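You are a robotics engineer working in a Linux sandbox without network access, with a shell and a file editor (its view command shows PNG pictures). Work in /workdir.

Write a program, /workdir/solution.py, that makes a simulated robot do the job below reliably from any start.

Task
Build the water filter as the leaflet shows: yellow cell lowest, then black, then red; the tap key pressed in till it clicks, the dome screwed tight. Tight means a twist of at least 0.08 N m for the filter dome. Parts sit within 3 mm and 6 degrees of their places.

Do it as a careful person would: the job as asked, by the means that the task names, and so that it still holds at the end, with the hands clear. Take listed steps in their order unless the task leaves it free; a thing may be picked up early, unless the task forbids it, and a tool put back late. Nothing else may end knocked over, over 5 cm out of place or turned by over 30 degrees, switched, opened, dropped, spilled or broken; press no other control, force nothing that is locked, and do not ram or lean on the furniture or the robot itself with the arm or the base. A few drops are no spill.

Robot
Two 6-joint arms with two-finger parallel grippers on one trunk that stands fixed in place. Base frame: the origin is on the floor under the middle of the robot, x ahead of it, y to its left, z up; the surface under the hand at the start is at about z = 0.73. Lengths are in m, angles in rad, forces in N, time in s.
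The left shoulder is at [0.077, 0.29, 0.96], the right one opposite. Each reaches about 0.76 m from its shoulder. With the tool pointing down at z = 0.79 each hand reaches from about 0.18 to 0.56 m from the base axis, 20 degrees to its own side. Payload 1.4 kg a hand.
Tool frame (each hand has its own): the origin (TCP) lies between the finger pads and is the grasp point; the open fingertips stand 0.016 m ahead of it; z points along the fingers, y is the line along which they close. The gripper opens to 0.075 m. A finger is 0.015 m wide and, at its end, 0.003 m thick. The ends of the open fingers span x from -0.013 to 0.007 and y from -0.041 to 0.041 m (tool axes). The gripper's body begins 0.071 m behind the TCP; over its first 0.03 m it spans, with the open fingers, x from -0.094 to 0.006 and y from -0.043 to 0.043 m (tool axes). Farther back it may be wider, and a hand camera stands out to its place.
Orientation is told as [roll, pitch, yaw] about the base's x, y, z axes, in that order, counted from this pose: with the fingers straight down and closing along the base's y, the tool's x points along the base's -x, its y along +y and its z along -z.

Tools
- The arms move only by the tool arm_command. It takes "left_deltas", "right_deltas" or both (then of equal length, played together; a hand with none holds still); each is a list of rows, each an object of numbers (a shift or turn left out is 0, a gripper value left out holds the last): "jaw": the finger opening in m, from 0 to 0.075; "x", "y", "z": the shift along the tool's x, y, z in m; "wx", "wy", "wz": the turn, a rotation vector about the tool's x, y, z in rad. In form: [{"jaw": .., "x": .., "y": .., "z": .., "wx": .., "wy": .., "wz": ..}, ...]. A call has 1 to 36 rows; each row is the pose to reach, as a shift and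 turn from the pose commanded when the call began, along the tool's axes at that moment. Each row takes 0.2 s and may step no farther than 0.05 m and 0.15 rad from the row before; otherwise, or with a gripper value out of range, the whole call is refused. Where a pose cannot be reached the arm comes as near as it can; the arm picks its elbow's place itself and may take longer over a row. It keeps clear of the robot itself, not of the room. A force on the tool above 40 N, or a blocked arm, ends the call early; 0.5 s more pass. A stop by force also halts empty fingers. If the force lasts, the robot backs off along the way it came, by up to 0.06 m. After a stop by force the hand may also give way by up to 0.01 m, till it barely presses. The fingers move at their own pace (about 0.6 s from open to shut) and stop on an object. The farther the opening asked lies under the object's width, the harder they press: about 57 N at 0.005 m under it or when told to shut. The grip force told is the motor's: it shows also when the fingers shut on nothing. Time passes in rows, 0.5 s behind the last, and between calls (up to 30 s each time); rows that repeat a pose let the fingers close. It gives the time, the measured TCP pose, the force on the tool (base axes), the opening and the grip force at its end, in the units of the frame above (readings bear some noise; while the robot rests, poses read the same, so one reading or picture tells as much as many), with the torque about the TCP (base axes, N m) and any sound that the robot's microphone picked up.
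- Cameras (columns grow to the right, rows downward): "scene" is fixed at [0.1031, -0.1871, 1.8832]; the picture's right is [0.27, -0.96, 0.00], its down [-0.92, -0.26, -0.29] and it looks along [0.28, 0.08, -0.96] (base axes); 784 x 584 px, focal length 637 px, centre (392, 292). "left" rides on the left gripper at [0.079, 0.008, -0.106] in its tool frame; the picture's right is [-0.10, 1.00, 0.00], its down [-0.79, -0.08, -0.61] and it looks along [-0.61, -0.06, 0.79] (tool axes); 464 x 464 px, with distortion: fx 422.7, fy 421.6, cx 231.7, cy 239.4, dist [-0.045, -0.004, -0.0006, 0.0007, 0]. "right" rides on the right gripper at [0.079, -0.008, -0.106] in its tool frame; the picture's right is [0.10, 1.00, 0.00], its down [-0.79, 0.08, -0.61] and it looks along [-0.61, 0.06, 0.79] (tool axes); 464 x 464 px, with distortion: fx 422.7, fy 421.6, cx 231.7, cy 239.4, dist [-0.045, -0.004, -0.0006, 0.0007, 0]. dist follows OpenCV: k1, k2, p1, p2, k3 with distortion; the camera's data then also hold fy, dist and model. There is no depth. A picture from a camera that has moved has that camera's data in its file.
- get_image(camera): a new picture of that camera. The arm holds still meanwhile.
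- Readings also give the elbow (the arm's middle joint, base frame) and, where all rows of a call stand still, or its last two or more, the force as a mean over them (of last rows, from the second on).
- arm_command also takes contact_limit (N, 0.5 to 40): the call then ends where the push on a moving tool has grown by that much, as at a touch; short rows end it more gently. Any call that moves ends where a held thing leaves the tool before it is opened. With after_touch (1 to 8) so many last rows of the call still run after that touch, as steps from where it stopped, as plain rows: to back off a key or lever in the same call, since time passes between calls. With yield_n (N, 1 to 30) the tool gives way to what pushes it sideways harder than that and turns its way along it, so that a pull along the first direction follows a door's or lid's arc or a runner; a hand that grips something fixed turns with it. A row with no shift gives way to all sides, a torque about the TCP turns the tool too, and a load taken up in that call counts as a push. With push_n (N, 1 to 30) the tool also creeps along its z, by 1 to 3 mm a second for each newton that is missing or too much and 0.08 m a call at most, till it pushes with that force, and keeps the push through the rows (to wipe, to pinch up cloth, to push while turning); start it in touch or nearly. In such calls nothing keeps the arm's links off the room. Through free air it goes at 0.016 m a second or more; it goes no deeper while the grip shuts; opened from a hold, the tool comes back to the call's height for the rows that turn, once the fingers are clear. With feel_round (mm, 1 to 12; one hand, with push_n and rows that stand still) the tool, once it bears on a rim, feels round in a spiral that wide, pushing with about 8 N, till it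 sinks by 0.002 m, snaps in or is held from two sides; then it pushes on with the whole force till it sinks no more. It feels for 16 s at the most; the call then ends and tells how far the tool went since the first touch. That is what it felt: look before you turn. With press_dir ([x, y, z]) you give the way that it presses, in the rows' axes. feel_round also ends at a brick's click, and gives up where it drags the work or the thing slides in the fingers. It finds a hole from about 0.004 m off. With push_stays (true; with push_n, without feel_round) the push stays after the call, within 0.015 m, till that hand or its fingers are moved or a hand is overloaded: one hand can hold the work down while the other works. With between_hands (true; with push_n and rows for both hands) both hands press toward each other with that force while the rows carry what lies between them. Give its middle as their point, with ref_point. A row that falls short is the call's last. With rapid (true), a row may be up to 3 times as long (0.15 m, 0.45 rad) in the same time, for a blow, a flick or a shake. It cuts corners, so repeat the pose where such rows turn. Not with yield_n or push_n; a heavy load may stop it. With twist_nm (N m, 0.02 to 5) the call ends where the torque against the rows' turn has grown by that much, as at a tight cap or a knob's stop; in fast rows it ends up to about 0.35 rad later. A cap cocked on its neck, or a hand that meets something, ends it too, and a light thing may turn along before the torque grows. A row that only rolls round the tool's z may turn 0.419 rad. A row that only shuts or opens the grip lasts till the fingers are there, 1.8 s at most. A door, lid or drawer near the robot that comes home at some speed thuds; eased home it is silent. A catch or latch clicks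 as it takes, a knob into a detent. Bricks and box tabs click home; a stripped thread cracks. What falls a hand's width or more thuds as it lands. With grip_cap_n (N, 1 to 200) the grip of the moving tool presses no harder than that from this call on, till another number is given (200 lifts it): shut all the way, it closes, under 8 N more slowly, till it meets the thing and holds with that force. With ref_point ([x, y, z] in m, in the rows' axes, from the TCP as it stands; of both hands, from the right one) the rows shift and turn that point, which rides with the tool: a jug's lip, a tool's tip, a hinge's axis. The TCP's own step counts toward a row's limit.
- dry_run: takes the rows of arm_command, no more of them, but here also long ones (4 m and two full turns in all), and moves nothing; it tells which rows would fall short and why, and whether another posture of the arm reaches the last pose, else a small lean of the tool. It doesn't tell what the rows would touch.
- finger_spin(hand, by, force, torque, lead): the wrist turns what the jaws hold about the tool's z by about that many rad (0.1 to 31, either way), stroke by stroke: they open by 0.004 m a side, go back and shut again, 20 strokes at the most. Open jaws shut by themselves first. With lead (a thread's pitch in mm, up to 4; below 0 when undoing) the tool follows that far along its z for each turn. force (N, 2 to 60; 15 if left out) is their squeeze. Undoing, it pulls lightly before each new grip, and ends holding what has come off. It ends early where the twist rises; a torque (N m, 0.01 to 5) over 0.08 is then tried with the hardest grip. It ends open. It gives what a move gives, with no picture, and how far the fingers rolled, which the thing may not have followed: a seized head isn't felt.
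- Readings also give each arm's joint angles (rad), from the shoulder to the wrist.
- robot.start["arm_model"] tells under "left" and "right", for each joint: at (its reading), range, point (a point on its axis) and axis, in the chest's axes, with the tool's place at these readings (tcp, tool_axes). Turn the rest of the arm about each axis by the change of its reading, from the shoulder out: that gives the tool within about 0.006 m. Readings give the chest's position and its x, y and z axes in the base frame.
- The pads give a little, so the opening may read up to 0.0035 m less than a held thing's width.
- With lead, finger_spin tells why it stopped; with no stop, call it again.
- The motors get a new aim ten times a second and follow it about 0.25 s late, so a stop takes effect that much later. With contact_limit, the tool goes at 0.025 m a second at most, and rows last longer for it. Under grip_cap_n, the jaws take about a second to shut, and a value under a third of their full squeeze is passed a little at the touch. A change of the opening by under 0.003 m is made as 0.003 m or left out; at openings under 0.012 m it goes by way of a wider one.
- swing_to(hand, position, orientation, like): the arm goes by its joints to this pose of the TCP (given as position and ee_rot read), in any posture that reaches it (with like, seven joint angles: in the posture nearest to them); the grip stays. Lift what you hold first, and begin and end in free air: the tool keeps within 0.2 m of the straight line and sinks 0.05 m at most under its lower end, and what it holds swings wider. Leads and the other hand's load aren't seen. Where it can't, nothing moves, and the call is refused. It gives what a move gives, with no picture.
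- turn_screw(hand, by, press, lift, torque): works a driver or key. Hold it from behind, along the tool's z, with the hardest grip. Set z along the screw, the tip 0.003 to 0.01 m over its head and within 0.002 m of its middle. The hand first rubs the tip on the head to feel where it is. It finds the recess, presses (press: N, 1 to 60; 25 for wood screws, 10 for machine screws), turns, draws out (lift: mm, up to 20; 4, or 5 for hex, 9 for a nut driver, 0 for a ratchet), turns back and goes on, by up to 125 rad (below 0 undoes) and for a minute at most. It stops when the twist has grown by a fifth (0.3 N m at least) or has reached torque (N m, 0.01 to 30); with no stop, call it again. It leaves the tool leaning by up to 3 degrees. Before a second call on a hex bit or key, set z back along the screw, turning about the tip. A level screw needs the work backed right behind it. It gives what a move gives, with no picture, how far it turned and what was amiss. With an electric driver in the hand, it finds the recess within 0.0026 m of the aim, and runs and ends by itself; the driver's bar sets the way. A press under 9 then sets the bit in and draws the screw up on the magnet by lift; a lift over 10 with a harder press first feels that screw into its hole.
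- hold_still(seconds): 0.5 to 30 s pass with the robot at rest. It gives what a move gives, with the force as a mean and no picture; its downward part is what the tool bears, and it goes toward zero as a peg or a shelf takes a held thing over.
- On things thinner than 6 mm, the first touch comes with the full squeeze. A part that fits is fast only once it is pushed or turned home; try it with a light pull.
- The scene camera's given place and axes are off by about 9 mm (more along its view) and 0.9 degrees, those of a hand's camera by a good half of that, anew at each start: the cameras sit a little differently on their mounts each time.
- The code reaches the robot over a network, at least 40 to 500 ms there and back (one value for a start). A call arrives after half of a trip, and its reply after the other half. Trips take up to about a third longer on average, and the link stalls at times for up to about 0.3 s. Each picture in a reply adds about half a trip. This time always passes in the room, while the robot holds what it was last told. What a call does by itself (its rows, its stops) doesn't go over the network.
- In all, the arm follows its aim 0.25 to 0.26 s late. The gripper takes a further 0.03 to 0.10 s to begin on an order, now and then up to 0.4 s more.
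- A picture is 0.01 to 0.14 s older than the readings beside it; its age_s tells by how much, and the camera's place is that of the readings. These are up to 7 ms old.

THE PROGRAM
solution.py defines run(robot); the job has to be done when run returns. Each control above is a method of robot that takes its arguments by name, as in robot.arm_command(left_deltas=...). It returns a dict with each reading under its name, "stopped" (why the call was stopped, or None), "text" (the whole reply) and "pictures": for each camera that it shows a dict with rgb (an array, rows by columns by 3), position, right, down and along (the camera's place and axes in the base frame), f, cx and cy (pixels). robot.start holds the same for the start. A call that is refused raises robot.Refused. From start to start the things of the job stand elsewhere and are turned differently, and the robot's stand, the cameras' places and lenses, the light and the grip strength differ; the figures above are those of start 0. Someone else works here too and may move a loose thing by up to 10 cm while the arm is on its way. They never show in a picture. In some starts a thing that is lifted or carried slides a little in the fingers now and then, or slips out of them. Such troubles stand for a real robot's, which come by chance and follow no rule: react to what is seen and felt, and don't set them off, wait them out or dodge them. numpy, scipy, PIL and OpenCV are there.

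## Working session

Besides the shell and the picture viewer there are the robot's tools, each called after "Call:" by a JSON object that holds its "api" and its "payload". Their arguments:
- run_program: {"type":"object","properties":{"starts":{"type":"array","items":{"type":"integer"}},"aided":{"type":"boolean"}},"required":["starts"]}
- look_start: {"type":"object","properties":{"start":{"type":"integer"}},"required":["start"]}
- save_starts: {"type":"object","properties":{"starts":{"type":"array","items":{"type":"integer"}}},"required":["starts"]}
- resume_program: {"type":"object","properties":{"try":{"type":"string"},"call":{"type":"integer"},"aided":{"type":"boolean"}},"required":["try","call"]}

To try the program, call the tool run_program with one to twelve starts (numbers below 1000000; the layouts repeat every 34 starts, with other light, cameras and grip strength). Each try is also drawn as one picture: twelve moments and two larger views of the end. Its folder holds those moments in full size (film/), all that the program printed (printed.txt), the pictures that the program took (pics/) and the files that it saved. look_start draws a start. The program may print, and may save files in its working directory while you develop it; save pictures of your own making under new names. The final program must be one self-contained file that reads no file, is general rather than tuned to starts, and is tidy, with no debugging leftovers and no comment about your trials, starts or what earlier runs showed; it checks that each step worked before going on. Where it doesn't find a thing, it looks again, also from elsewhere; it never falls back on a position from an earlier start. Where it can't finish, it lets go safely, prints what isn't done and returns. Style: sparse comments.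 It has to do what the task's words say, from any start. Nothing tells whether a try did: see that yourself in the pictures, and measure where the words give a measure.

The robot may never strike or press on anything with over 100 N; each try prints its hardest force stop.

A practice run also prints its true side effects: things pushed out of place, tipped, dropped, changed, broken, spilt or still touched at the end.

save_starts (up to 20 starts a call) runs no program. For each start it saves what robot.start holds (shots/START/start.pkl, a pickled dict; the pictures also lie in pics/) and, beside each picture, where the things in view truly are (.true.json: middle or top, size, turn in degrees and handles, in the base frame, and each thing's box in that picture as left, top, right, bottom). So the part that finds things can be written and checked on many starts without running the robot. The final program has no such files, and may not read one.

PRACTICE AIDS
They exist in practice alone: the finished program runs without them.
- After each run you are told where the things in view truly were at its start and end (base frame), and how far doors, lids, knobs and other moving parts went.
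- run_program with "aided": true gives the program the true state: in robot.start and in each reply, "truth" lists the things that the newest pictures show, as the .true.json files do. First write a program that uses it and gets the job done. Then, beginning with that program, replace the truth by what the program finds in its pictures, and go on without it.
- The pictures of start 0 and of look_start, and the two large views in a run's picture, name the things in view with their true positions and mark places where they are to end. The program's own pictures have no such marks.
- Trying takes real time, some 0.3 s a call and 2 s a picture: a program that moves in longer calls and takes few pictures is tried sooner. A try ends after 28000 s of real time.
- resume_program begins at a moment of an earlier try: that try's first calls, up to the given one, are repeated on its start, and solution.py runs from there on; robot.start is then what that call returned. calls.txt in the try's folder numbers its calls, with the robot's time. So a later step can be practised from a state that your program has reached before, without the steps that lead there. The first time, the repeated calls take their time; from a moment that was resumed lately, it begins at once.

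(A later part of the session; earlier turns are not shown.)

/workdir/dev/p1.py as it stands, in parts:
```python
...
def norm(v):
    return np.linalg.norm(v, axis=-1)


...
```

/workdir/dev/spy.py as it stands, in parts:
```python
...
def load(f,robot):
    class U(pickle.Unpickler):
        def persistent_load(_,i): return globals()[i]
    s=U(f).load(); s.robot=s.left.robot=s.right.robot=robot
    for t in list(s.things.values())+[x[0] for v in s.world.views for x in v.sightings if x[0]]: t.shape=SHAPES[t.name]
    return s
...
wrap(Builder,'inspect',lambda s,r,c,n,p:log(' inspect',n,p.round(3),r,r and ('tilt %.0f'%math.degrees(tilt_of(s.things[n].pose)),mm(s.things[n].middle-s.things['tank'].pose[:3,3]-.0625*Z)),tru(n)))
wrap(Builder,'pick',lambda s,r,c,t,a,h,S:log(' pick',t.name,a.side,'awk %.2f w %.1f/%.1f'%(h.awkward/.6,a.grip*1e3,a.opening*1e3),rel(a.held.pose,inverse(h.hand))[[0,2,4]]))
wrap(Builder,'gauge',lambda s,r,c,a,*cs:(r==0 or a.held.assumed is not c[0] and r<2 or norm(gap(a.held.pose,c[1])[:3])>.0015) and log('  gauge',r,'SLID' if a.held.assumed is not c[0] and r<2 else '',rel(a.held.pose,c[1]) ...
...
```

Call:
{"api": "run_program", "payload": {"starts": [171,172,177,179,181,187,199,200], "aided": true}}

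```text
start 171: the program ran to its end; ended at 2037 s after 491 calls; force stops 0; side effects: filter lid is still touched; picture: runs/022_start171/film.png
truly, at the start (base frame, m): mineral stone case middle [0.47, 0.19, 0.765], turned -90.0 degrees; filter deck middle [0.335, 0.225, 0.755], turned -90.0 degrees; cartridge sleeve middle [0.545, 0.203, 0.774], turned 81.0 degrees; sand cell middle [0.433, -0.078, 0.752], turned -163.0 degrees; charcoal cell middle [0.515, -0.223, 0.752], turned -48.0 degrees; resin cell middle [0.518, -0.097, 0.752], turned -12.0 degrees; tank ring middle [0.376, 0.431, 0.784], turned 148.0 degrees; tank lid middle [0.31, -0.276, 0.761], turned 74.0 degrees; tap key middle [0.519, -0.382, 0.748], turned 7.0 degrees; filter dome middle [0.271, -0.046, 0.771], turned 85.0 degrees; filter tank middle [0.411, 0.05, 0.804], turned -90.0 degrees; teak board middle [0.41, 0.05, 0.742], turned -90.0 degrees; red checked towel middle [0.374, -0.687, 0.751], its own corners [[0.367, -0.595, 0.731], [0.305, -0.728, 0.731], [0.38, -0.776, 0.741], [0.404, -0.615, 0.731]], 25% lying open
truly, at the end (base frame, m): filter deck middle [0.431, 0.05, 0.872], turned -123.0 degrees; tank ring middle [0.431, 0.049, 0.914], turned 89.0 degrees; tank lid middle [0.432, 0.05, 0.969], turned 59.0 degrees; tap key middle [0.33, 0.05, 0.804], turned 90.0 degrees; filter tank middle [0.411, 0.05, 0.804], turned -90.0 degrees; teak board middle [0.41, 0.05, 0.742], turned -90.0 degrees; red checked towel middle [0.374, -0.687, 0.751], its own corners [[0.367, -0.595, 0.731], [0.305, -0.728, 0.731], [0.38, -0.776, 0.741], [0.404, -0.615, 0.731]], 25% lying open; filter leaflet middle [0.694, -0.268, 0.863], turned -90.0 degrees
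the yellow is not where it was; trying again
cpu 1275

start 172: the program ran to its end; ended at 741 s after 410 calls; force stops 0; side effects: filter lid is still touched; picture: runs/022_start172/film.png
truly, at the start (base frame, m): mineral stone case middle [0.475, 0.24, 0.765], turned -102.0 degrees; filter deck middle [0.335, 0.175, 0.755], turned -90.0 degrees; cartridge sleeve middle [0.557, 0.212, 0.774], turned 142.0 degrees; sand cell middle [0.264, -0.164, 0.752], turned 72.0 degrees; charcoal cell middle [0.518, -0.164, 0.752], turned -82.0 degrees; resin cell middle [0.301, -0.104, 0.752], turned -4.0 degrees; tank ring middle [0.387, 0.392, 0.784], turned 76.0 degrees; tank lid middle [0.312, -0.31, 0.761], turned -46.0 degrees; tap key middle [0.554, 0.058, 0.752], turned 7.0 degrees; filter dome middle [0.546, -0.364, 0.771], turned 171.0 degrees; filter tank middle [0.411, 0.0, 0.804], turned -90.0 degrees; teak board middle [0.41, 0.0, 0.742], turned -90.0 degrees; red checked towel middle [0.374, -0.737, 0.751], its own corners [[0.367, -0.645, 0.731], [0.305, -0.778, 0.731], [0.381, -0.826, 0.741], [0.404, -0.665, 0.731]], 25% lying open; filter leaflet middle [0.691, -0.31, 0.863], turned -90.0 degrees
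truly, at the end (base frame, m): mineral stone case middle [0.43, 0.001, 0.787], turned -117.0 degrees; filter deck middle [0.43, 0.001, 0.872], turned -134.0 degrees; cartridge sleeve middle [0.429, 0.001, 0.866], turned 88.0 degrees; tank ring middle [0.429, 0.001, 0.914], turned 33.0 degrees; tank lid middle [0.43, 0.001, 0.969], turned 30.0 degrees; tap key middle [0.33, 0.0, 0.804], turned 90.0 degrees; filter dome middle [0.43, 0.001, 0.907], turned 143.0 degrees; filter tank middle [0.411, 0.0, 0.804], turned -90.0 degrees; teak board middle [0.41, 0.0, 0.742], turned -90.0 degrees; filter leaflet middle [0.691, -0.31, 0.863], turned -90.0 degrees
cpu 110

start 177: the program ran to its end; ended at 811 s after 401 calls; force stops 0; side effects: filter lid is still touched; picture: runs/022_start177/film.png
truly, at the start (base frame, m): mineral stone case middle [0.483, 0.204, 0.765], turned -4.0 degrees; filter deck middle [0.335, 0.225, 0.755], turned -90.0 degrees; cartridge sleeve middle [0.544, 0.342, 0.774], turned 83.0 degrees; sand cell middle [0.55, -0.324, 0.752], turned -154.0 degrees; charcoal cell middle [0.317, -0.127, 0.752], turned 60.0 degrees; tank ring middle [0.365, 0.436, 0.784], turned -172.0 degrees; tank lid middle [0.301, -0.293, 0.761], turned 150.0 degrees; tap key middle [0.288, -0.074, 0.752], turned -114.0 degrees; filter dome middle [0.253, 0.018, 0.771], turned -55.0 degrees; filter tank middle [0.411, 0.05, 0.804], turned -90.0 degrees; teak board middle [0.41, 0.05, 0.742], turned -90.0 degrees
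truly, at the end (base frame, m): filter deck middle [0.431, 0.05, 0.872], turned -120.0 degrees; tank ring middle [0.431, 0.049, 0.914], turned 129.0 degrees; tank lid middle [0.431, 0.05, 0.969], turned 150.0 degrees; tap key middle [0.33, 0.05, 0.805], turned 90.0 degrees; filter tank middle [0.411, 0.05, 0.804], turned -90.0 degrees; teak board middle [0.41, 0.05, 0.742], turned -90.0 degrees; filter leaflet middle [0.691, -0.26, 0.863], turned -90.0 degrees
the dome had to be moved first; trying again
cpu 113

start 179: the program ran to its end; ended at 1259 s after 549 calls; force stops 0; side effects: filter lid is still touched; picture: runs/022_start179/film.png
truly, at the start (base frame, m): mineral stone case middle [0.586, 0.165, 0.765], turned -117.0 degrees; filter deck middle [0.355, 0.222, 0.755], turned 23.0 degrees; cartridge sleeve middle [0.285, 0.059, 0.774], turned 100.0 degrees; sand cell middle [0.591, -0.38, 0.752], turned -19.0 degrees; charcoal cell middle [0.58, -0.131, 0.752], turned 73.0 degrees; resin cell middle [0.514, -0.443, 0.746], turned 22.0 degrees; tank ring middle [0.413, 0.409, 0.784], turned 85.0 degrees; tank lid middle [0.337, -0.304, 0.761], turned 120.0 degrees; tap key middle [0.447, -0.146, 0.752], turned -35.0 degrees; filter dome middle [0.562, -0.198, 0.771], turned 81.0 degrees; filter tank middle [0.461, 0.0, 0.804], turned -90.0 degrees; teak board middle [0.46, 0.0, 0.742], turned -90.0 degrees; red checked towel middle [0.424, -0.737, 0.751], its own corners [[0.417, -0.645, 0.731], [0.355, -0.778, 0.731], [0.43, -0.826, 0.741], [0.454, -0.665, 0.731]], 25% lying open; wooden tray middle [-0.02, -0.615, 0.741], turned 0.0 degrees
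truly, at the end (base frame, m): filter deck middle [0.481, 0.001, 0.872], turned -13.0 degrees; tank ring middle [0.48, 0.001, 0.914], turned 16.0 degrees; tank lid middle [0.481, 0.001, 0.968], turned 120.0 degrees; tap key middle [0.38, 0.0, 0.804], turned 92.0 degrees; filter tank middle [0.461, 0.0, 0.804], turned -90.0 degrees; teak board middle [0.46, 0.0, 0.742], turned -90.0 degrees; red checked towel middle [0.424, -0.737, 0.751], its own corners [[0.417, -0.645, 0.731], [0.355, -0.778, 0.731], [0.43, -0.826, 0.741], [0.454, -0.665, 0.731]], 25% lying open; filter leaflet middle [0.741, -0.31, 0.863], turned -90.0 degrees; wooden tray middle [-0.02, -0.615, 0.741], turned 0.0 degrees
the case does not sit right; trying again
the dome slipped out of the fingers; trying again
cpu 177

start 181: the program ran to its end; ended at 792 s after 406 calls; force stops 0; side effects: filter lid is still touched; picture: runs/022_start181/film.png
truly, at the start (base frame, m): mineral stone case middle [0.344, -0.028, 0.765], turned 107.0 degrees; filter deck middle [0.435, 0.225, 0.755], turned -90.0 degrees; cartridge sleeve middle [0.606, 0.206, 0.774], turned 14.0 degrees; sand cell middle [0.615, -0.218, 0.752], turned 176.0 degrees; charcoal cell middle [0.413, -0.104, 0.752], turned 170.0 degrees; resin cell middle [0.571, -0.391, 0.747], turned -171.0 degrees; tank ring middle [0.595, 0.397, 0.784], turned -83.0 degrees; tank lid middle [0.399, -0.318, 0.761], turned -72.0 degrees; tap key middle [0.356, -0.101, 0.752], turned 117.0 degrees; filter dome middle [0.485, -0.113, 0.771], turned 17.0 degrees; filter tank middle [0.511, 0.05, 0.804], turned -90.0 degrees; teak board middle [0.51, 0.05, 0.742], turned -90.0 degrees; wooden tray middle [0.03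, -0.565, 0.741], turned 0.0 degrees; red checked towel middle [0.474, -0.687, 0.751], its own corners [[0.467, -0.595, 0.731], [0.405, -0.728, 0.731], [0.48, -0.776, 0.741], [0.504, -0.615, 0.731]], 25% lying open
truly, at the end (base frame, m): filter deck middle [0.531, 0.049, 0.872], turned -134.0 degrees; tank ring middle [0.53, 0.048, 0.914], turned -116.0 degrees; tank lid middle [0.532, 0.048, 0.969], turned -42.0 degrees; tap key middle [0.43, 0.05, 0.804], turned 92.0 degrees; filter tank middle [0.511, 0.049, 0.804], turned -90.0 degrees; teak board middle [0.51, 0.05, 0.742], turned -90.0 degrees
cpu 103

start 187: the program ran to its end; ended at 678 s after 382 calls; force stops 0; side effects: filter lid is still touched; picture: runs/022_start187/film.png
truly, at the start (base frame, m): mineral stone case middle [0.287, 0.14, 0.765], turned 16.0 degrees; filter deck middle [0.385, 0.275, 0.755], turned -90.0 degrees; cartridge sleeve middle [0.604, 0.302, 0.774], turned 4.0 degrees; sand cell middle [0.517, -0.199, 0.752], turned 113.0 degrees; charcoal cell middle [0.401, -0.056, 0.752], turned 101.0 degrees; resin cell middle [0.568, -0.236, 0.752], turned 0.0 degrees; tank ring middle [0.484, 0.475, 0.784], turned -170.0 degrees; tank lid middle [0.341, -0.203, 0.761], turned -26.0 degrees; tap key middle [0.337, -0.074, 0.752], turned -43.0 degrees; filter dome middle [0.508, -0.345, 0.768], turned 166.0 degrees; filter tank middle [0.461, 0.1, 0.804], turned -90.0 degrees; teak board middle [0.46, 0.1, 0.742], turned -90.0 degrees; red checked towel middle [0.424, -0.637, 0.751], its own corners [[0.417, -0.545, 0.731], [0.355, -0.678, 0.731], [0.43, -0.726, 0.741], [0.454, -0.565, 0.731]], 25% lying open; wooden tray middle [-0.02, -0.515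, 0.741], turned 0.0 degrees
truly, at the end (base frame, m): filter deck middle [0.479, 0.101, 0.872], turned -148.0 degrees; tank ring middle [0.479, 0.102, 0.914], turned 146.0 degrees; tank lid middle [0.478, 0.103, 0.969], turned 18.0 degrees; tap key middle [0.38, 0.1, 0.804], turned 89.0 degrees; filter tank middle [0.461, 0.1, 0.804], turned -90.0 degrees; teak board middle [0.46, 0.1, 0.742], turned -90.0 degrees; filter leaflet middle [0.741, -0.21, 0.863], turned -90.0 degrees; red checked towel middle [0.424, -0.637, 0.751], its own corners [[0.417, -0.545, 0.731], [0.355, -0.678, 0.731], [0.43, -0.726, 0.741], [0.454, -0.565, 0.731]], 25% lying open
the deck is not where it was; trying again
cpu 101

start 199: the program ran to its end; ended at 748 s after 383 calls; force stops 0; side effects: filter lid is still touched; picture: runs/022_start199/film.png
truly, at the start (base frame, m): mineral stone case middle [0.47, 0.24, 0.765], turned -90.0 degrees; filter deck middle [0.335, 0.275, 0.755], turned -90.0 degrees; cartridge sleeve middle [0.52, 0.342, 0.774], turned 20.0 degrees; sand cell middle [0.466, -0.294, 0.752], turned 65.0 degrees; charcoal cell middle [0.367, -0.029, 0.752], turned 170.0 degrees; resin cell middle [0.533, -0.3, 0.752], turned -99.0 degrees; tank ring middle [0.346, 0.498, 0.784], turned 134.0 degrees; tank lid middle [0.287, -0.208, 0.761], turned 167.0 degrees; tap key middle [0.56, -0.031, 0.752], turned 90.0 degrees; filter dome middle [0.246, 0.067, 0.771], turned -101.0 degrees; filter tank middle [0.411, 0.1, 0.804], turned -90.0 degrees; teak board middle [0.41, 0.1, 0.742], turned -90.0 degrees; red checked towel middle [0.374, -0.637, 0.751], its own corners [[0.367, -0.545, 0.731], [0.305, -0.678, 0.731],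 [0.38, -0.726, 0.741], [0.404, -0.565, 0.731]], 25% lying open; filter leaflet middle [0.691, -0.21, 0.863], turned -90.0 degrees
truly, at the end (base frame, m): filter deck middle [0.429, 0.101, 0.872], turned -137.0 degrees; tank ring middle [0.428, 0.102, 0.914], turned 73.0 degrees; tank lid middle [0.429, 0.102, 0.969], turned -102.0 degrees; tap key middle [0.33, 0.101, 0.804], turned 89.0 degrees; filter tank middle [0.411, 0.1, 0.804], turned -90.0 degrees; teak board middle [0.41, 0.1, 0.742], turned -90.0 degrees; red checked towel middle [0.374, -0.637, 0.751], its own corners [[0.367, -0.545, 0.731], [0.305, -0.678, 0.731], [0.38, -0.726, 0.741], [0.404, -0.565, 0.731]], 25% lying open; filter leaflet middle [0.691, -0.21, 0.863], turned -90.0 degrees
the ring is not where it was; trying again
cpu 155

start 200: the program ran to its end; ended at 709 s after 388 calls; force stops 0; side effects: filter lid is still touched; picture: runs/022_start200/film.png
truly, at the start (base frame, m): mineral stone case middle [0.476, -0.096, 0.765], turned 30.0 degrees; filter deck middle [0.335, 0.225, 0.755], turned -90.0 degrees; cartridge sleeve middle [0.241, 0.089, 0.774], turned -143.0 degrees; sand cell middle [0.435, -0.367, 0.752], turned 69.0 degrees; charcoal cell middle [0.263, -0.134, 0.752], turned -165.0 degrees; resin cell middle [0.248, -0.07, 0.752], turned 146.0 degrees; tank ring middle [0.492, 0.421, 0.784], turned -95.0 degrees; tank lid middle [0.312, -0.29, 0.761], turned 166.0 degrees; tap key middle [0.454, -0.219, 0.752], turned -81.0 degrees; filter dome middle [0.351, -0.099, 0.771], turned 0.0 degrees; filter tank middle [0.411, 0.05, 0.804], turned -90.0 degrees; teak board middle [0.41, 0.05, 0.742], turned -90.0 degrees;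 filter leaflet middle [0.691, -0.26, 0.863], turned -90.0 degrees
truly, at the end (base frame, m): filter deck middle [0.43, 0.051, 0.872], turned -117.0 degrees; tank ring middle [0.43, 0.05, 0.914], turned -138.0 degrees; tank lid middle [0.43, 0.051, 0.969], turned 151.0 degrees; tap key middle [0.33, 0.05, 0.804], turned 90.0 degrees; filter tank middle [0.411, 0.05, 0.804], turned -90.0 degrees; teak board middle [0.41, 0.05, 0.742], turned -90.0 degrees; red checked towel middle [0.374, -0.687, 0.751], its own corners [[0.367, -0.595, 0.731], [0.305, -0.728, 0.731], [0.38, -0.776, 0.741], [0.404, -0.615, 0.731]], 25% lying open; wooden tray middle [-0.07, -0.565, 0.741], turned 0.0 degrees; filter leaflet middle [0.691, -0.26, 0.863], turned -90.0 degrees
cpu 96
```

```bash
cd /workdir; grep -h "astray\|nudge" runs/022_*/dev.txt | tr -s ' '; tail -7 runs/022_start172/dev.txt | cut -c1-200; python dev/sumry.py 022 | grep -v "ring.*SLID\|Traceback\|Error"; awk '{t=$2; if (t-p>25) print prev " -> " $0; p=t; prev=$0}' runs/022_start171/calls.txt | head -50 | cut -c1-70 | tr '\n' ';'
```

```text
[485 2025s] astray 1.3 looks [2, 1, 2] lid [1.3 0. ] [2, 0, 164] ring [ 0.2 -0.9] [1, -1, 110]
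[491 2037s] nudge [1.7 0.3 1.2] ([2, 0, 165], 0, 59.0)
[403 727s] astray 1.8 looks [2, 1, 2] lid [-1.5 1. ] [-1, 1, 164] ring [-1.2 0.1] [-1, 1, 110]
[410 740s] nudge [-0.1 0.9 1.2] ([0, 1, 165], 0, 30.0)
[396 801s] astray 0.7 looks [2, 1, 2] lid [0.7 0.2] [1, 0, 164] ring [ 1.1 -0.4] [1, -1, 110]
[401 811s] nudge [1.1 0.4 1. ] ([1, 0, 165], 0, 150.0)
[542 1243s] astray 1.7 looks [2, 2, 2] lid [0.8 1.5] [1, 2, 164] ring [-0.6 0.8] [0, 1, 110]
[549 1259s] nudge [0.7 1.4 1.2] ([1, 1, 164], 0, 120.0)
[400 780s] astray 1.7 looks [2, 2, 2] lid [ 1.4 -1. ] [2, -1, 164] ring [ 0.1 -1. ] [0, -1, 110]
[406 792s] nudge [ 1. -1.7 1.1] ([2, -1, 165], 0, -42.0)
[375 665s] astray 2.3 looks [2, 2, 2] lid [-0.5 2.3] [-1, 2, 164] ring [-1.1 1.8] [-1, 2, 110]
[382 678s] nudge [-1.5 4. 0.4] ([-2, 3, 165], 0, 18.0)
[378 739s] astray 1.3 looks [2, 2, 2] lid [-0.8 1. ] [-1, 1, 164] ring [-2.1 1.2] [-2, 2, 110]
[383 748s] nudge [-0.6 1.6 0.8] ([-1, 2, 165], 0, -102.0)
[383 700s] astray 1.6 looks [2, 2, 2] lid [1.2 1.1] [1, 1, 164] ring [0. 0.5] [0, 0, 110]
[388 709s] nudge [0.4 1.2 0.6] ([0, 1, 165], 0, 151.0)
    self.pick(lid, *ways[0][1:], lift=MM)
    ~~~~~~~~~^^^^^^^^^^^^^^^^^^^^^^^^^^^^
  File "solution.py", line 2169, in g
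    if after: after(self,r,c,*a,**k)
              ~~~~~^^^^^^^^^^^^^^^^^
TypeError: <lambda>() got an unexpected keyword argument 'lift'

## 022_start171 calls 491 tank moved [0. 0.] 0.0 key yaw 90.0 ok 
    [95 784s] survey missing ['key']
   yellow [244 1527s] FAIL in pick : the yellow is not where it was @ ['pick:1547']
## 022_start172 calls 410 tank moved [0. 0.] 0.0 key yaw 90.0 ok 
   ring [368 668s] enter lean 0.05 depth 7.7 short -0.1 [-0.7 1. 16.7 5.2]
## 022_start177 calls 401 tank moved [0. 0.] 0.0 key yaw 90.0 ok 
   dome [208 432s] put down dome [ 0.435 -0.196 0.771] tilt 0.00
   dome [208 432s] FAIL in fit : the dome had to be moved first @ ['fit:1985']
## 022_start179 calls 549 tank moved [0. 0.] 0.0 key yaw 92.0 OFF [('black', [-3.0, -1.0, -0.0], 0)]
   case [162 419s] FAIL in fit : the case does not sit right @ ['fit:1990']
   dome [286 684s] [stop] stopped in row 7 (right hand): the held thing left the tool; the commanded pose is now the measured one
   dome [286 684s] [txt] heard: thud
   dome [286 684s] FAIL in fit : the dome slipped out of the fingers @ ['fit:1986', 'insert:1884', 'travel:1245', '_follow:2157']
   dome [345 827s] enter lean -0.09 depth 13.7 short 5.4 [-0.5 1.4 3.6 -1.2]
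   dome [367 886s] enter lean -0.09 depth 13.7 short 2.2 [ 1.7 -1.6 8.6 13.5]
## 022_start181 calls 406 tank moved [ 0. -1.] 0.0 key yaw 92.0 ok 
## 022_start187 calls 382 tank moved [0. 0.] 0.0 key yaw 89.0 OFF [('lid', [-2.0, 3.0, 1.0], 0)]
   deck [94 180s] FAIL in pick : the deck is not where it was @ ['pick:1547']
   dome [206 371s] gauge 1 SLID [ 2.2 0.5 -14.9 -25.6 339.6 36.7]
## 022_start199 calls 383 tank moved [0. 0.] 0.0 key yaw 89.0 ok 
   key [69 179s] gauge 1 SLID [ -1.3 -0.3 2. -19.1 -16.4 -27.6]
   ring [321 610s] FAIL in pick : the ring is not where it was @ ['pick:1547']
## 022_start200 calls 388 tank moved [0. 0.] 0.0 key yaw 90.0 ok 
3 5.5 s get_image -> 4 36.0 s get_image;38 170.7 s get_image -> 39 202.3 s arm_command;40 202.7 s get_image -> 41 235.3 s arm_command;42 235.7 s get_image -> 43 268.7 s arm_command;45 274.0 s get_image -> 46 308.8 s arm_command;53 326.3 s get_image -> 54 359.1 s arm_command;66 408.3 s get_image -> 67 441.1 s arm_command;69 445.0 s get_image -> 70 477.7 s arm_command;71 478.1 s get_image -> 72 505.4 s arm_command;74 508.6 s get_image -> 75 541.3 s arm_command;79 548.9 s get_image -> 80 577.3 s arm_command;81 577.6 s get_image -> 82 611.3 s arm_command;83 611.9 s get_image -> 84 644.7 s arm_command;85 645.0 s get_image -> 86 677.3 s arm_command;89 682.0 s get_image -> 90 715.8 s arm_command;91 716.1 s get_image -> 92 750.0 s arm_command;93 750.3 s get_image -> 94 783.7 s arm_command;95 784.1 s get_image -> 96 817.1 s arm_command;99 827.9 s get_image -> 100 859.5 s arm_command;101 859.9 s get_image -> 102 892.6 s arm_command;103 893.0 s get_image -> 104 924.0 s arm_command;106 928.9 s get_image -> 107 958.1 s arm_command;114 995.1 s get_image -> 115 1028.4 s arm_command;127 1082.1 s get_image -> 128 1115.0 s arm_command;130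 1119.0 s get_image -> 131 1151.5 s arm_command;132 1152.0 s get_image -> 133 1184.6 s arm_command;135 1187.7 s get_image -> 136 1220.3 s arm_command;140 1227.8 s get_image -> 141 1258.3 s arm_command;142 1258.7 s get_image -> 143 1293.1 s arm_command;144 1293.5 s get_image -> 145 1328.0 s arm_command;
```

```bash
cd /workdir; sed -i "s/lambda s,r,c,t,a,h,S:log(' pick'/lambda s,r,c,t,a,h,S,lift=0:log(' pick'/" dev/spy.py; grep -n "inspect\|==\|pick key" runs/022_start171/dev.txt | tr -s ' ' | cut -c1-130 | sed -n '1,4p;18,26p;36,46p'; python - <<'E'
import pickle,numpy as np
F=pickle.load(open('runs/022_start171/fits.pkl','rb'))
for f in F:
    if f[1]=='key' and f[0]<160:
        T=f[6]@f[2]; p=T[:3,3]+T[:3,2]*.02
        if np.linalg.norm(p-[.519,-.382,.748])<.03: print(f[0],p.round(3),'tilt %.0f'%np.degrees(np.arccos(T[2,2])),'%.2f %.2f %.2f'%f[3:6],'d %.2f'%np.linalg.norm(f[2][:3,3]),end=' | ')
E
```

```text
1:[38 170s] inspect key [0.436 0.048 0.742] False False ([89, -432, -56], 143, 7.0)
2:[40 202s] inspect key [0.456 0.048 0.742] False False ([89, -432, -56], 143, 7.0)
3:[42 235s] inspect key [0.296 0.048 0.742] False False ([89, -432, -56], 143, 7.0)
4:[45 274s] inspect key [ 0.456 -0.092 0.742] False False ([89, -432, -56], 143, 7.0)
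18:[87 677s] inspect key [ 0.296 -0.412 0.742] False False ([89, -432, -56], 143, 7.0)
19:[95 784s] inspect key [ 0.596 -0.412 0.742] False False ([89, -432, -56], 143, 7.0)
21:[95 784s] == key
22:[99 828s] inspect key [0.436 0.048 0.742] False False ([89, -432, -56], 143, 7.0)
23:[101 860s] inspect key [0.456 0.048 0.742] False False ([89, -432, -56], 143, 7.0)
24:[103 893s] inspect key [0.296 0.048 0.742] False False ([89, -432, -56], 143, 7.0)
25:[106 928s] inspect key [ 0.456 -0.092 0.742] False False ([89, -432, -56], 143, 7.0)
26:[109 962s] inspect key [0.596 0.048 0.742] False False ([89, -432, -56], 143, 7.0)
27:[111 985s] inspect key [0.456 0.208 0.742] False False ([89, -432, -56], 143, 7.0)
37:[137 1220s] inspect key [0.596 0.368 0.742] False False ([89, -432, -56], 143, 7.0)
38:[144 1293s] inspect key [ 0.456 -0.412 0.742] True ('tilt 145', array([ 89.7, -431.4, -54.7])) ([89, -432, -56], 143, 7.0)
39:[149 1334s] pick key right awk 0.63 w 12.4/12.4 [-0.8 1.7 -0.2]
46:[183 1400s] == case
50:[201 1437s] == deck
54:[222 1479s] == sleeve
58:[240 1517s] == yellow
60:[251 1544s] inspect yellow [ 0.4 -0.127 0.752] True ('tilt 0', array([ -33.7, -176.4, -52.2])) ([-34, -176, -52], 0, -161.0)
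64:[271 1585s] == black
68:[289 1620s] == red
72:[309 1662s] == dome
23 [ 0.529 -0.388  0.752] tilt 108 0.67 0.79 0.24 d 0.32 | 25 [ 0.523 -0.382  0.752] tilt 108 0.53 0.60 1.00 d 0.52 | 35 [ 0.514 -0.385  0.752] tilt 108 0.45 0.70 1.00 d 1.15 | 78 [ 0.518 -0.385  0.753] tilt 108 0.45 0.75 1.00 d 0.32 | 78 [ 0.518 -0.385  0.755] tilt 102 0.57 0.76 1.00 d 0.32 | 80 [ 0.522 -0.384  0.75 ] tilt 104 0.42 0.50 1.00 d 0.22 | 80 [ 0.532 -0.393  0.74 ] tilt 108 0.38 0.53 1.00 d 0.24 | 80 [ 0.523 -0.379  0.756] tilt 27 0.65 0.73 1.00 d 0.24 | 82 [ 0.524 -0.381  0.751] tilt 27 0.30 0.42 1.00 d 0.25 | 82 [ 0.52  -0.387  0.753] tilt 108 0.36 0.79 1.00 d 0.23 | 82 [ 0.52  -0.385  0.752] tilt 127 0.46 0.82 1.00 d 0.23 | 84 [ 0.521 -0.38   0.755] tilt 30 0.52 0.67 1.00 d 0.23 | 84 [ 0.531 -0.391  0.74 ] tilt 108 0.28 0.51 1.00 d 0.22 | 84 [ 0.521 -0.38   0.756] tilt 51 0.54 0.88 1.00 d 0.23 | 88 [ 0.526 -0.382  0.74 ] tilt 108 0.43 0.63 1.00 d 0.21 | 88 [ 0.523 -0.377  0.765] tilt 155 0.51 0.69 1.00 d 0.18 | 90 [ 0.521 -0.383  0.752] tilt 156 0.45 0.56 1.00 d 0.21 | 90 [ 0.521 -0.386  0.752] tilt 108 0.32 0.76 1.00 d 0.23 | 90 [ 0.519 -0.384  0.758] tilt 68 0.51 0.86 1.00 d 0.23 | 92 [ 0.514 -0.385  0.76 ] tilt 68 0.28 0.24 1.00 d 0.22 | 92 [ 0.528 -0.389  0.74 ] tilt 108 0.28 0.57 1.00 d 0.23 | 92 [ 0.522 -0.379  0.756] tilt 48 0.59 0.76 1.00 d 0.24 | 94 [ 0.525 -0.384  0.748] tilt 48 0.30 0.61 1.00 d 0.27 | 94 [ 0.52  -0.386  0.752] tilt 108 0.29 0.74 1.00 d 0.25 | 96 [ 0.514 -0.385  0.752] tilt 108 0.45 0.70 1.00 d 1.15 | 139 [ 0.519 -0.385  0.752] tilt 108 0.48 0.76 1.00 d 0.31 | 139 [ 0.516 -0.385  0.756] tilt 93 0.54 0.86 1.00 d 0.31 | 141 [ 0.512 -0.383  0.757] tilt 88 0.29 0.40 1.00 d 0.22 | 141 [ 0.523 -0.381  0.752] tilt 108 0.34 0.57 1.00 d 0.22 | 141 [ 0.522 -0.38   0.755]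 tilt 145 0.79 0.84 1.00 d 0.21 | 143 [ 0.523 -0.384  0.75 ] tilt 144 0.72 0.86 1.00 d 0.22 | 143 [ 0.521 -0.386  0.752] tilt 108 0.42 0.76 1.00 d 0.23 | 143 [ 0.519 -0.388  0.759] tilt 150 0.54 0.89 1.00 d 0.21 | 145 [ 0.524 -0.383  0.75 ] tilt 146 0.70 0.89 1.00 d 0.17 | 149 [ 0.521 -0.384  0.774] tilt 143 0.87 0.96 0.36 d 0.14 | 149 [ 0.521 -0.384  0.774] tilt 143 0.89 0.95 0.35 d 0.14 | 149 [ 0.521 -0.384  0.774] tilt 143 0.86 0.96 0.36 d 0.14 | 
```

```bash
cd /workdir; sed -n '/== case/,/== deck/p' runs/022_start179/dev.txt | tr -s ' ' | cut -c1-170 | grep -v "inspect.*False"; sed -n '/== dome/,/stroke/p' runs/022_start179/dev.txt | tr -s ' ' | cut -c1-170;  sed -n '/== dome/,/stroke/p' runs/022_start187/dev.txt | tr -s ' ' | cut -c1-170
```

```text
[138 368s] == case
[146 386s] pick case left awk 0.50 w 12.8/12.8 [ 0.6 0.9 -2.1]
[154 403s] enter lean 0 depth 3.5 short -0.7 [-1.3 0.8 5.9 6.4]
[162 419s] check case False False true ([0, 0, -17], 0, -131.0)
[162 419s] FAIL in fit : the case does not sit right @ ['fit:1990']
[168 433s] check case True [-0.4 0.6 -0.1 14.8 2.1] true ([0, 0, -17], 0, -131.0)
[168 433s] == deck
[276 662s] == dome
[284 681s] pick dome right awk 0.50 w 57.4/57.4 [-0.3 -0.8 0. ]
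[286 684s] [stop] stopped in row 7 (right hand): the held thing left the tool; the commanded pose is now the measured one
[286 684s] [txt] heard: thud
[286 684s] FAIL in fit : the dome slipped out of the fingers @ ['fit:1986', 'insert:1884', 'travel:1245', '_follow:2157']
[296 714s] inspect dome [ 0.599 -0.067 0.762] True ('tilt 95', array([115.7, -60.2, -34.8])) ([117, -61, -35], 96, 125.0)
[303 732s] pick dome right awk 0.00 w 56.3/56.3 [-0.2 1.1 1.5]
[304 732s] gauge 0 [-0. 0. -0. 0. -0. -0.]
[308 744s] gauge 1 [ 1.2 -0.5 1.3 -13. 28.8 -18.3]
[322 773s] handed over w 56.8 [ 0.3 0.1 -0.6 -2.4 -7. 1. ]
[333 797s] enter lean 0 depth 13.7 short 13.7 [-1.1 -1.7 -5.3 -7.1]
[345 827s] enter lean -0.09 depth 13.7 short 5.4 [-0.5 1.4 3.6 -1.2]
[349 832s] gauge 2 [ 1.7 -0.2 4.6 0.5 -7.7 -2.1]
[357 858s] enter lean 0 depth 13.7 short 8.4 [ 2.4 -1.7 7.5 -2.9]
[367 886s] enter lean -0.09 depth 13.7 short 2.2 [ 1.7 -1.6 8.6 13.5]
[374 897s] check dome True [ -0.1 0.4 6.7 -11.2 -10.6] true ([1, -1, 110], 0, 49.0)
[393 942s] stroke right False F 7.0 was proud 5.8 [0.03, 0.07, 0.04, 0.03, 0.07, 0.01, 0.02] [-57.0, 8.0, -90.0] 0.913
[198 356s] == dome
[205 371s] pick dome right awk 0.75 w 57.3/57.0 [ 2.6 -0.3 8.8]
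[206 371s] gauge 1 SLID [ 2.2 0.5 -14.9 -25.6 339.6 36.7]
[217 394s] enter lean 0 depth 13.7 short -1.7 [ -2. -1. -11.4 24.3]
[220 397s] check dome True [ -1.3 1.6 5.8 38.2 -10.2] true ([-1, -1, 110], 0, -73.0)
[236 428s] stroke left False F 7.0 was proud 6.3 [0.03, 0.01, 0.05, 0.03, 0.05, 0.06, 0.03, 0.02] [167.0, -120.0, -90.0] 0.913
```

```bash
cd /workdir && wc -l dev/p*.py && ls dev
```

```text
   235 dev/p1.py
   429 dev/p2.py
   294 dev/p3.py
   241 dev/p4.py
   200 dev/p5.py
   296 dev/p6.py
   421 dev/p7.py
  2116 total
base0.py
build.py
drops.py
e1.py
e2.py
e3.py
ed.py
errm.py
fake.py
geo.py
hook.py
lib.py
lint.py
off.py
offs.py
p1.py
p2.py
p3.py
p4.py
p5.py
p6.py
p7.py
refit.py
rep.py
sheet.py
show.py
spy.py
sumry.py
x1.py
x10.py
x2.py
x3.py
x4.py
x5.py
x6.py
x7.py
x8.py
x9.py
```

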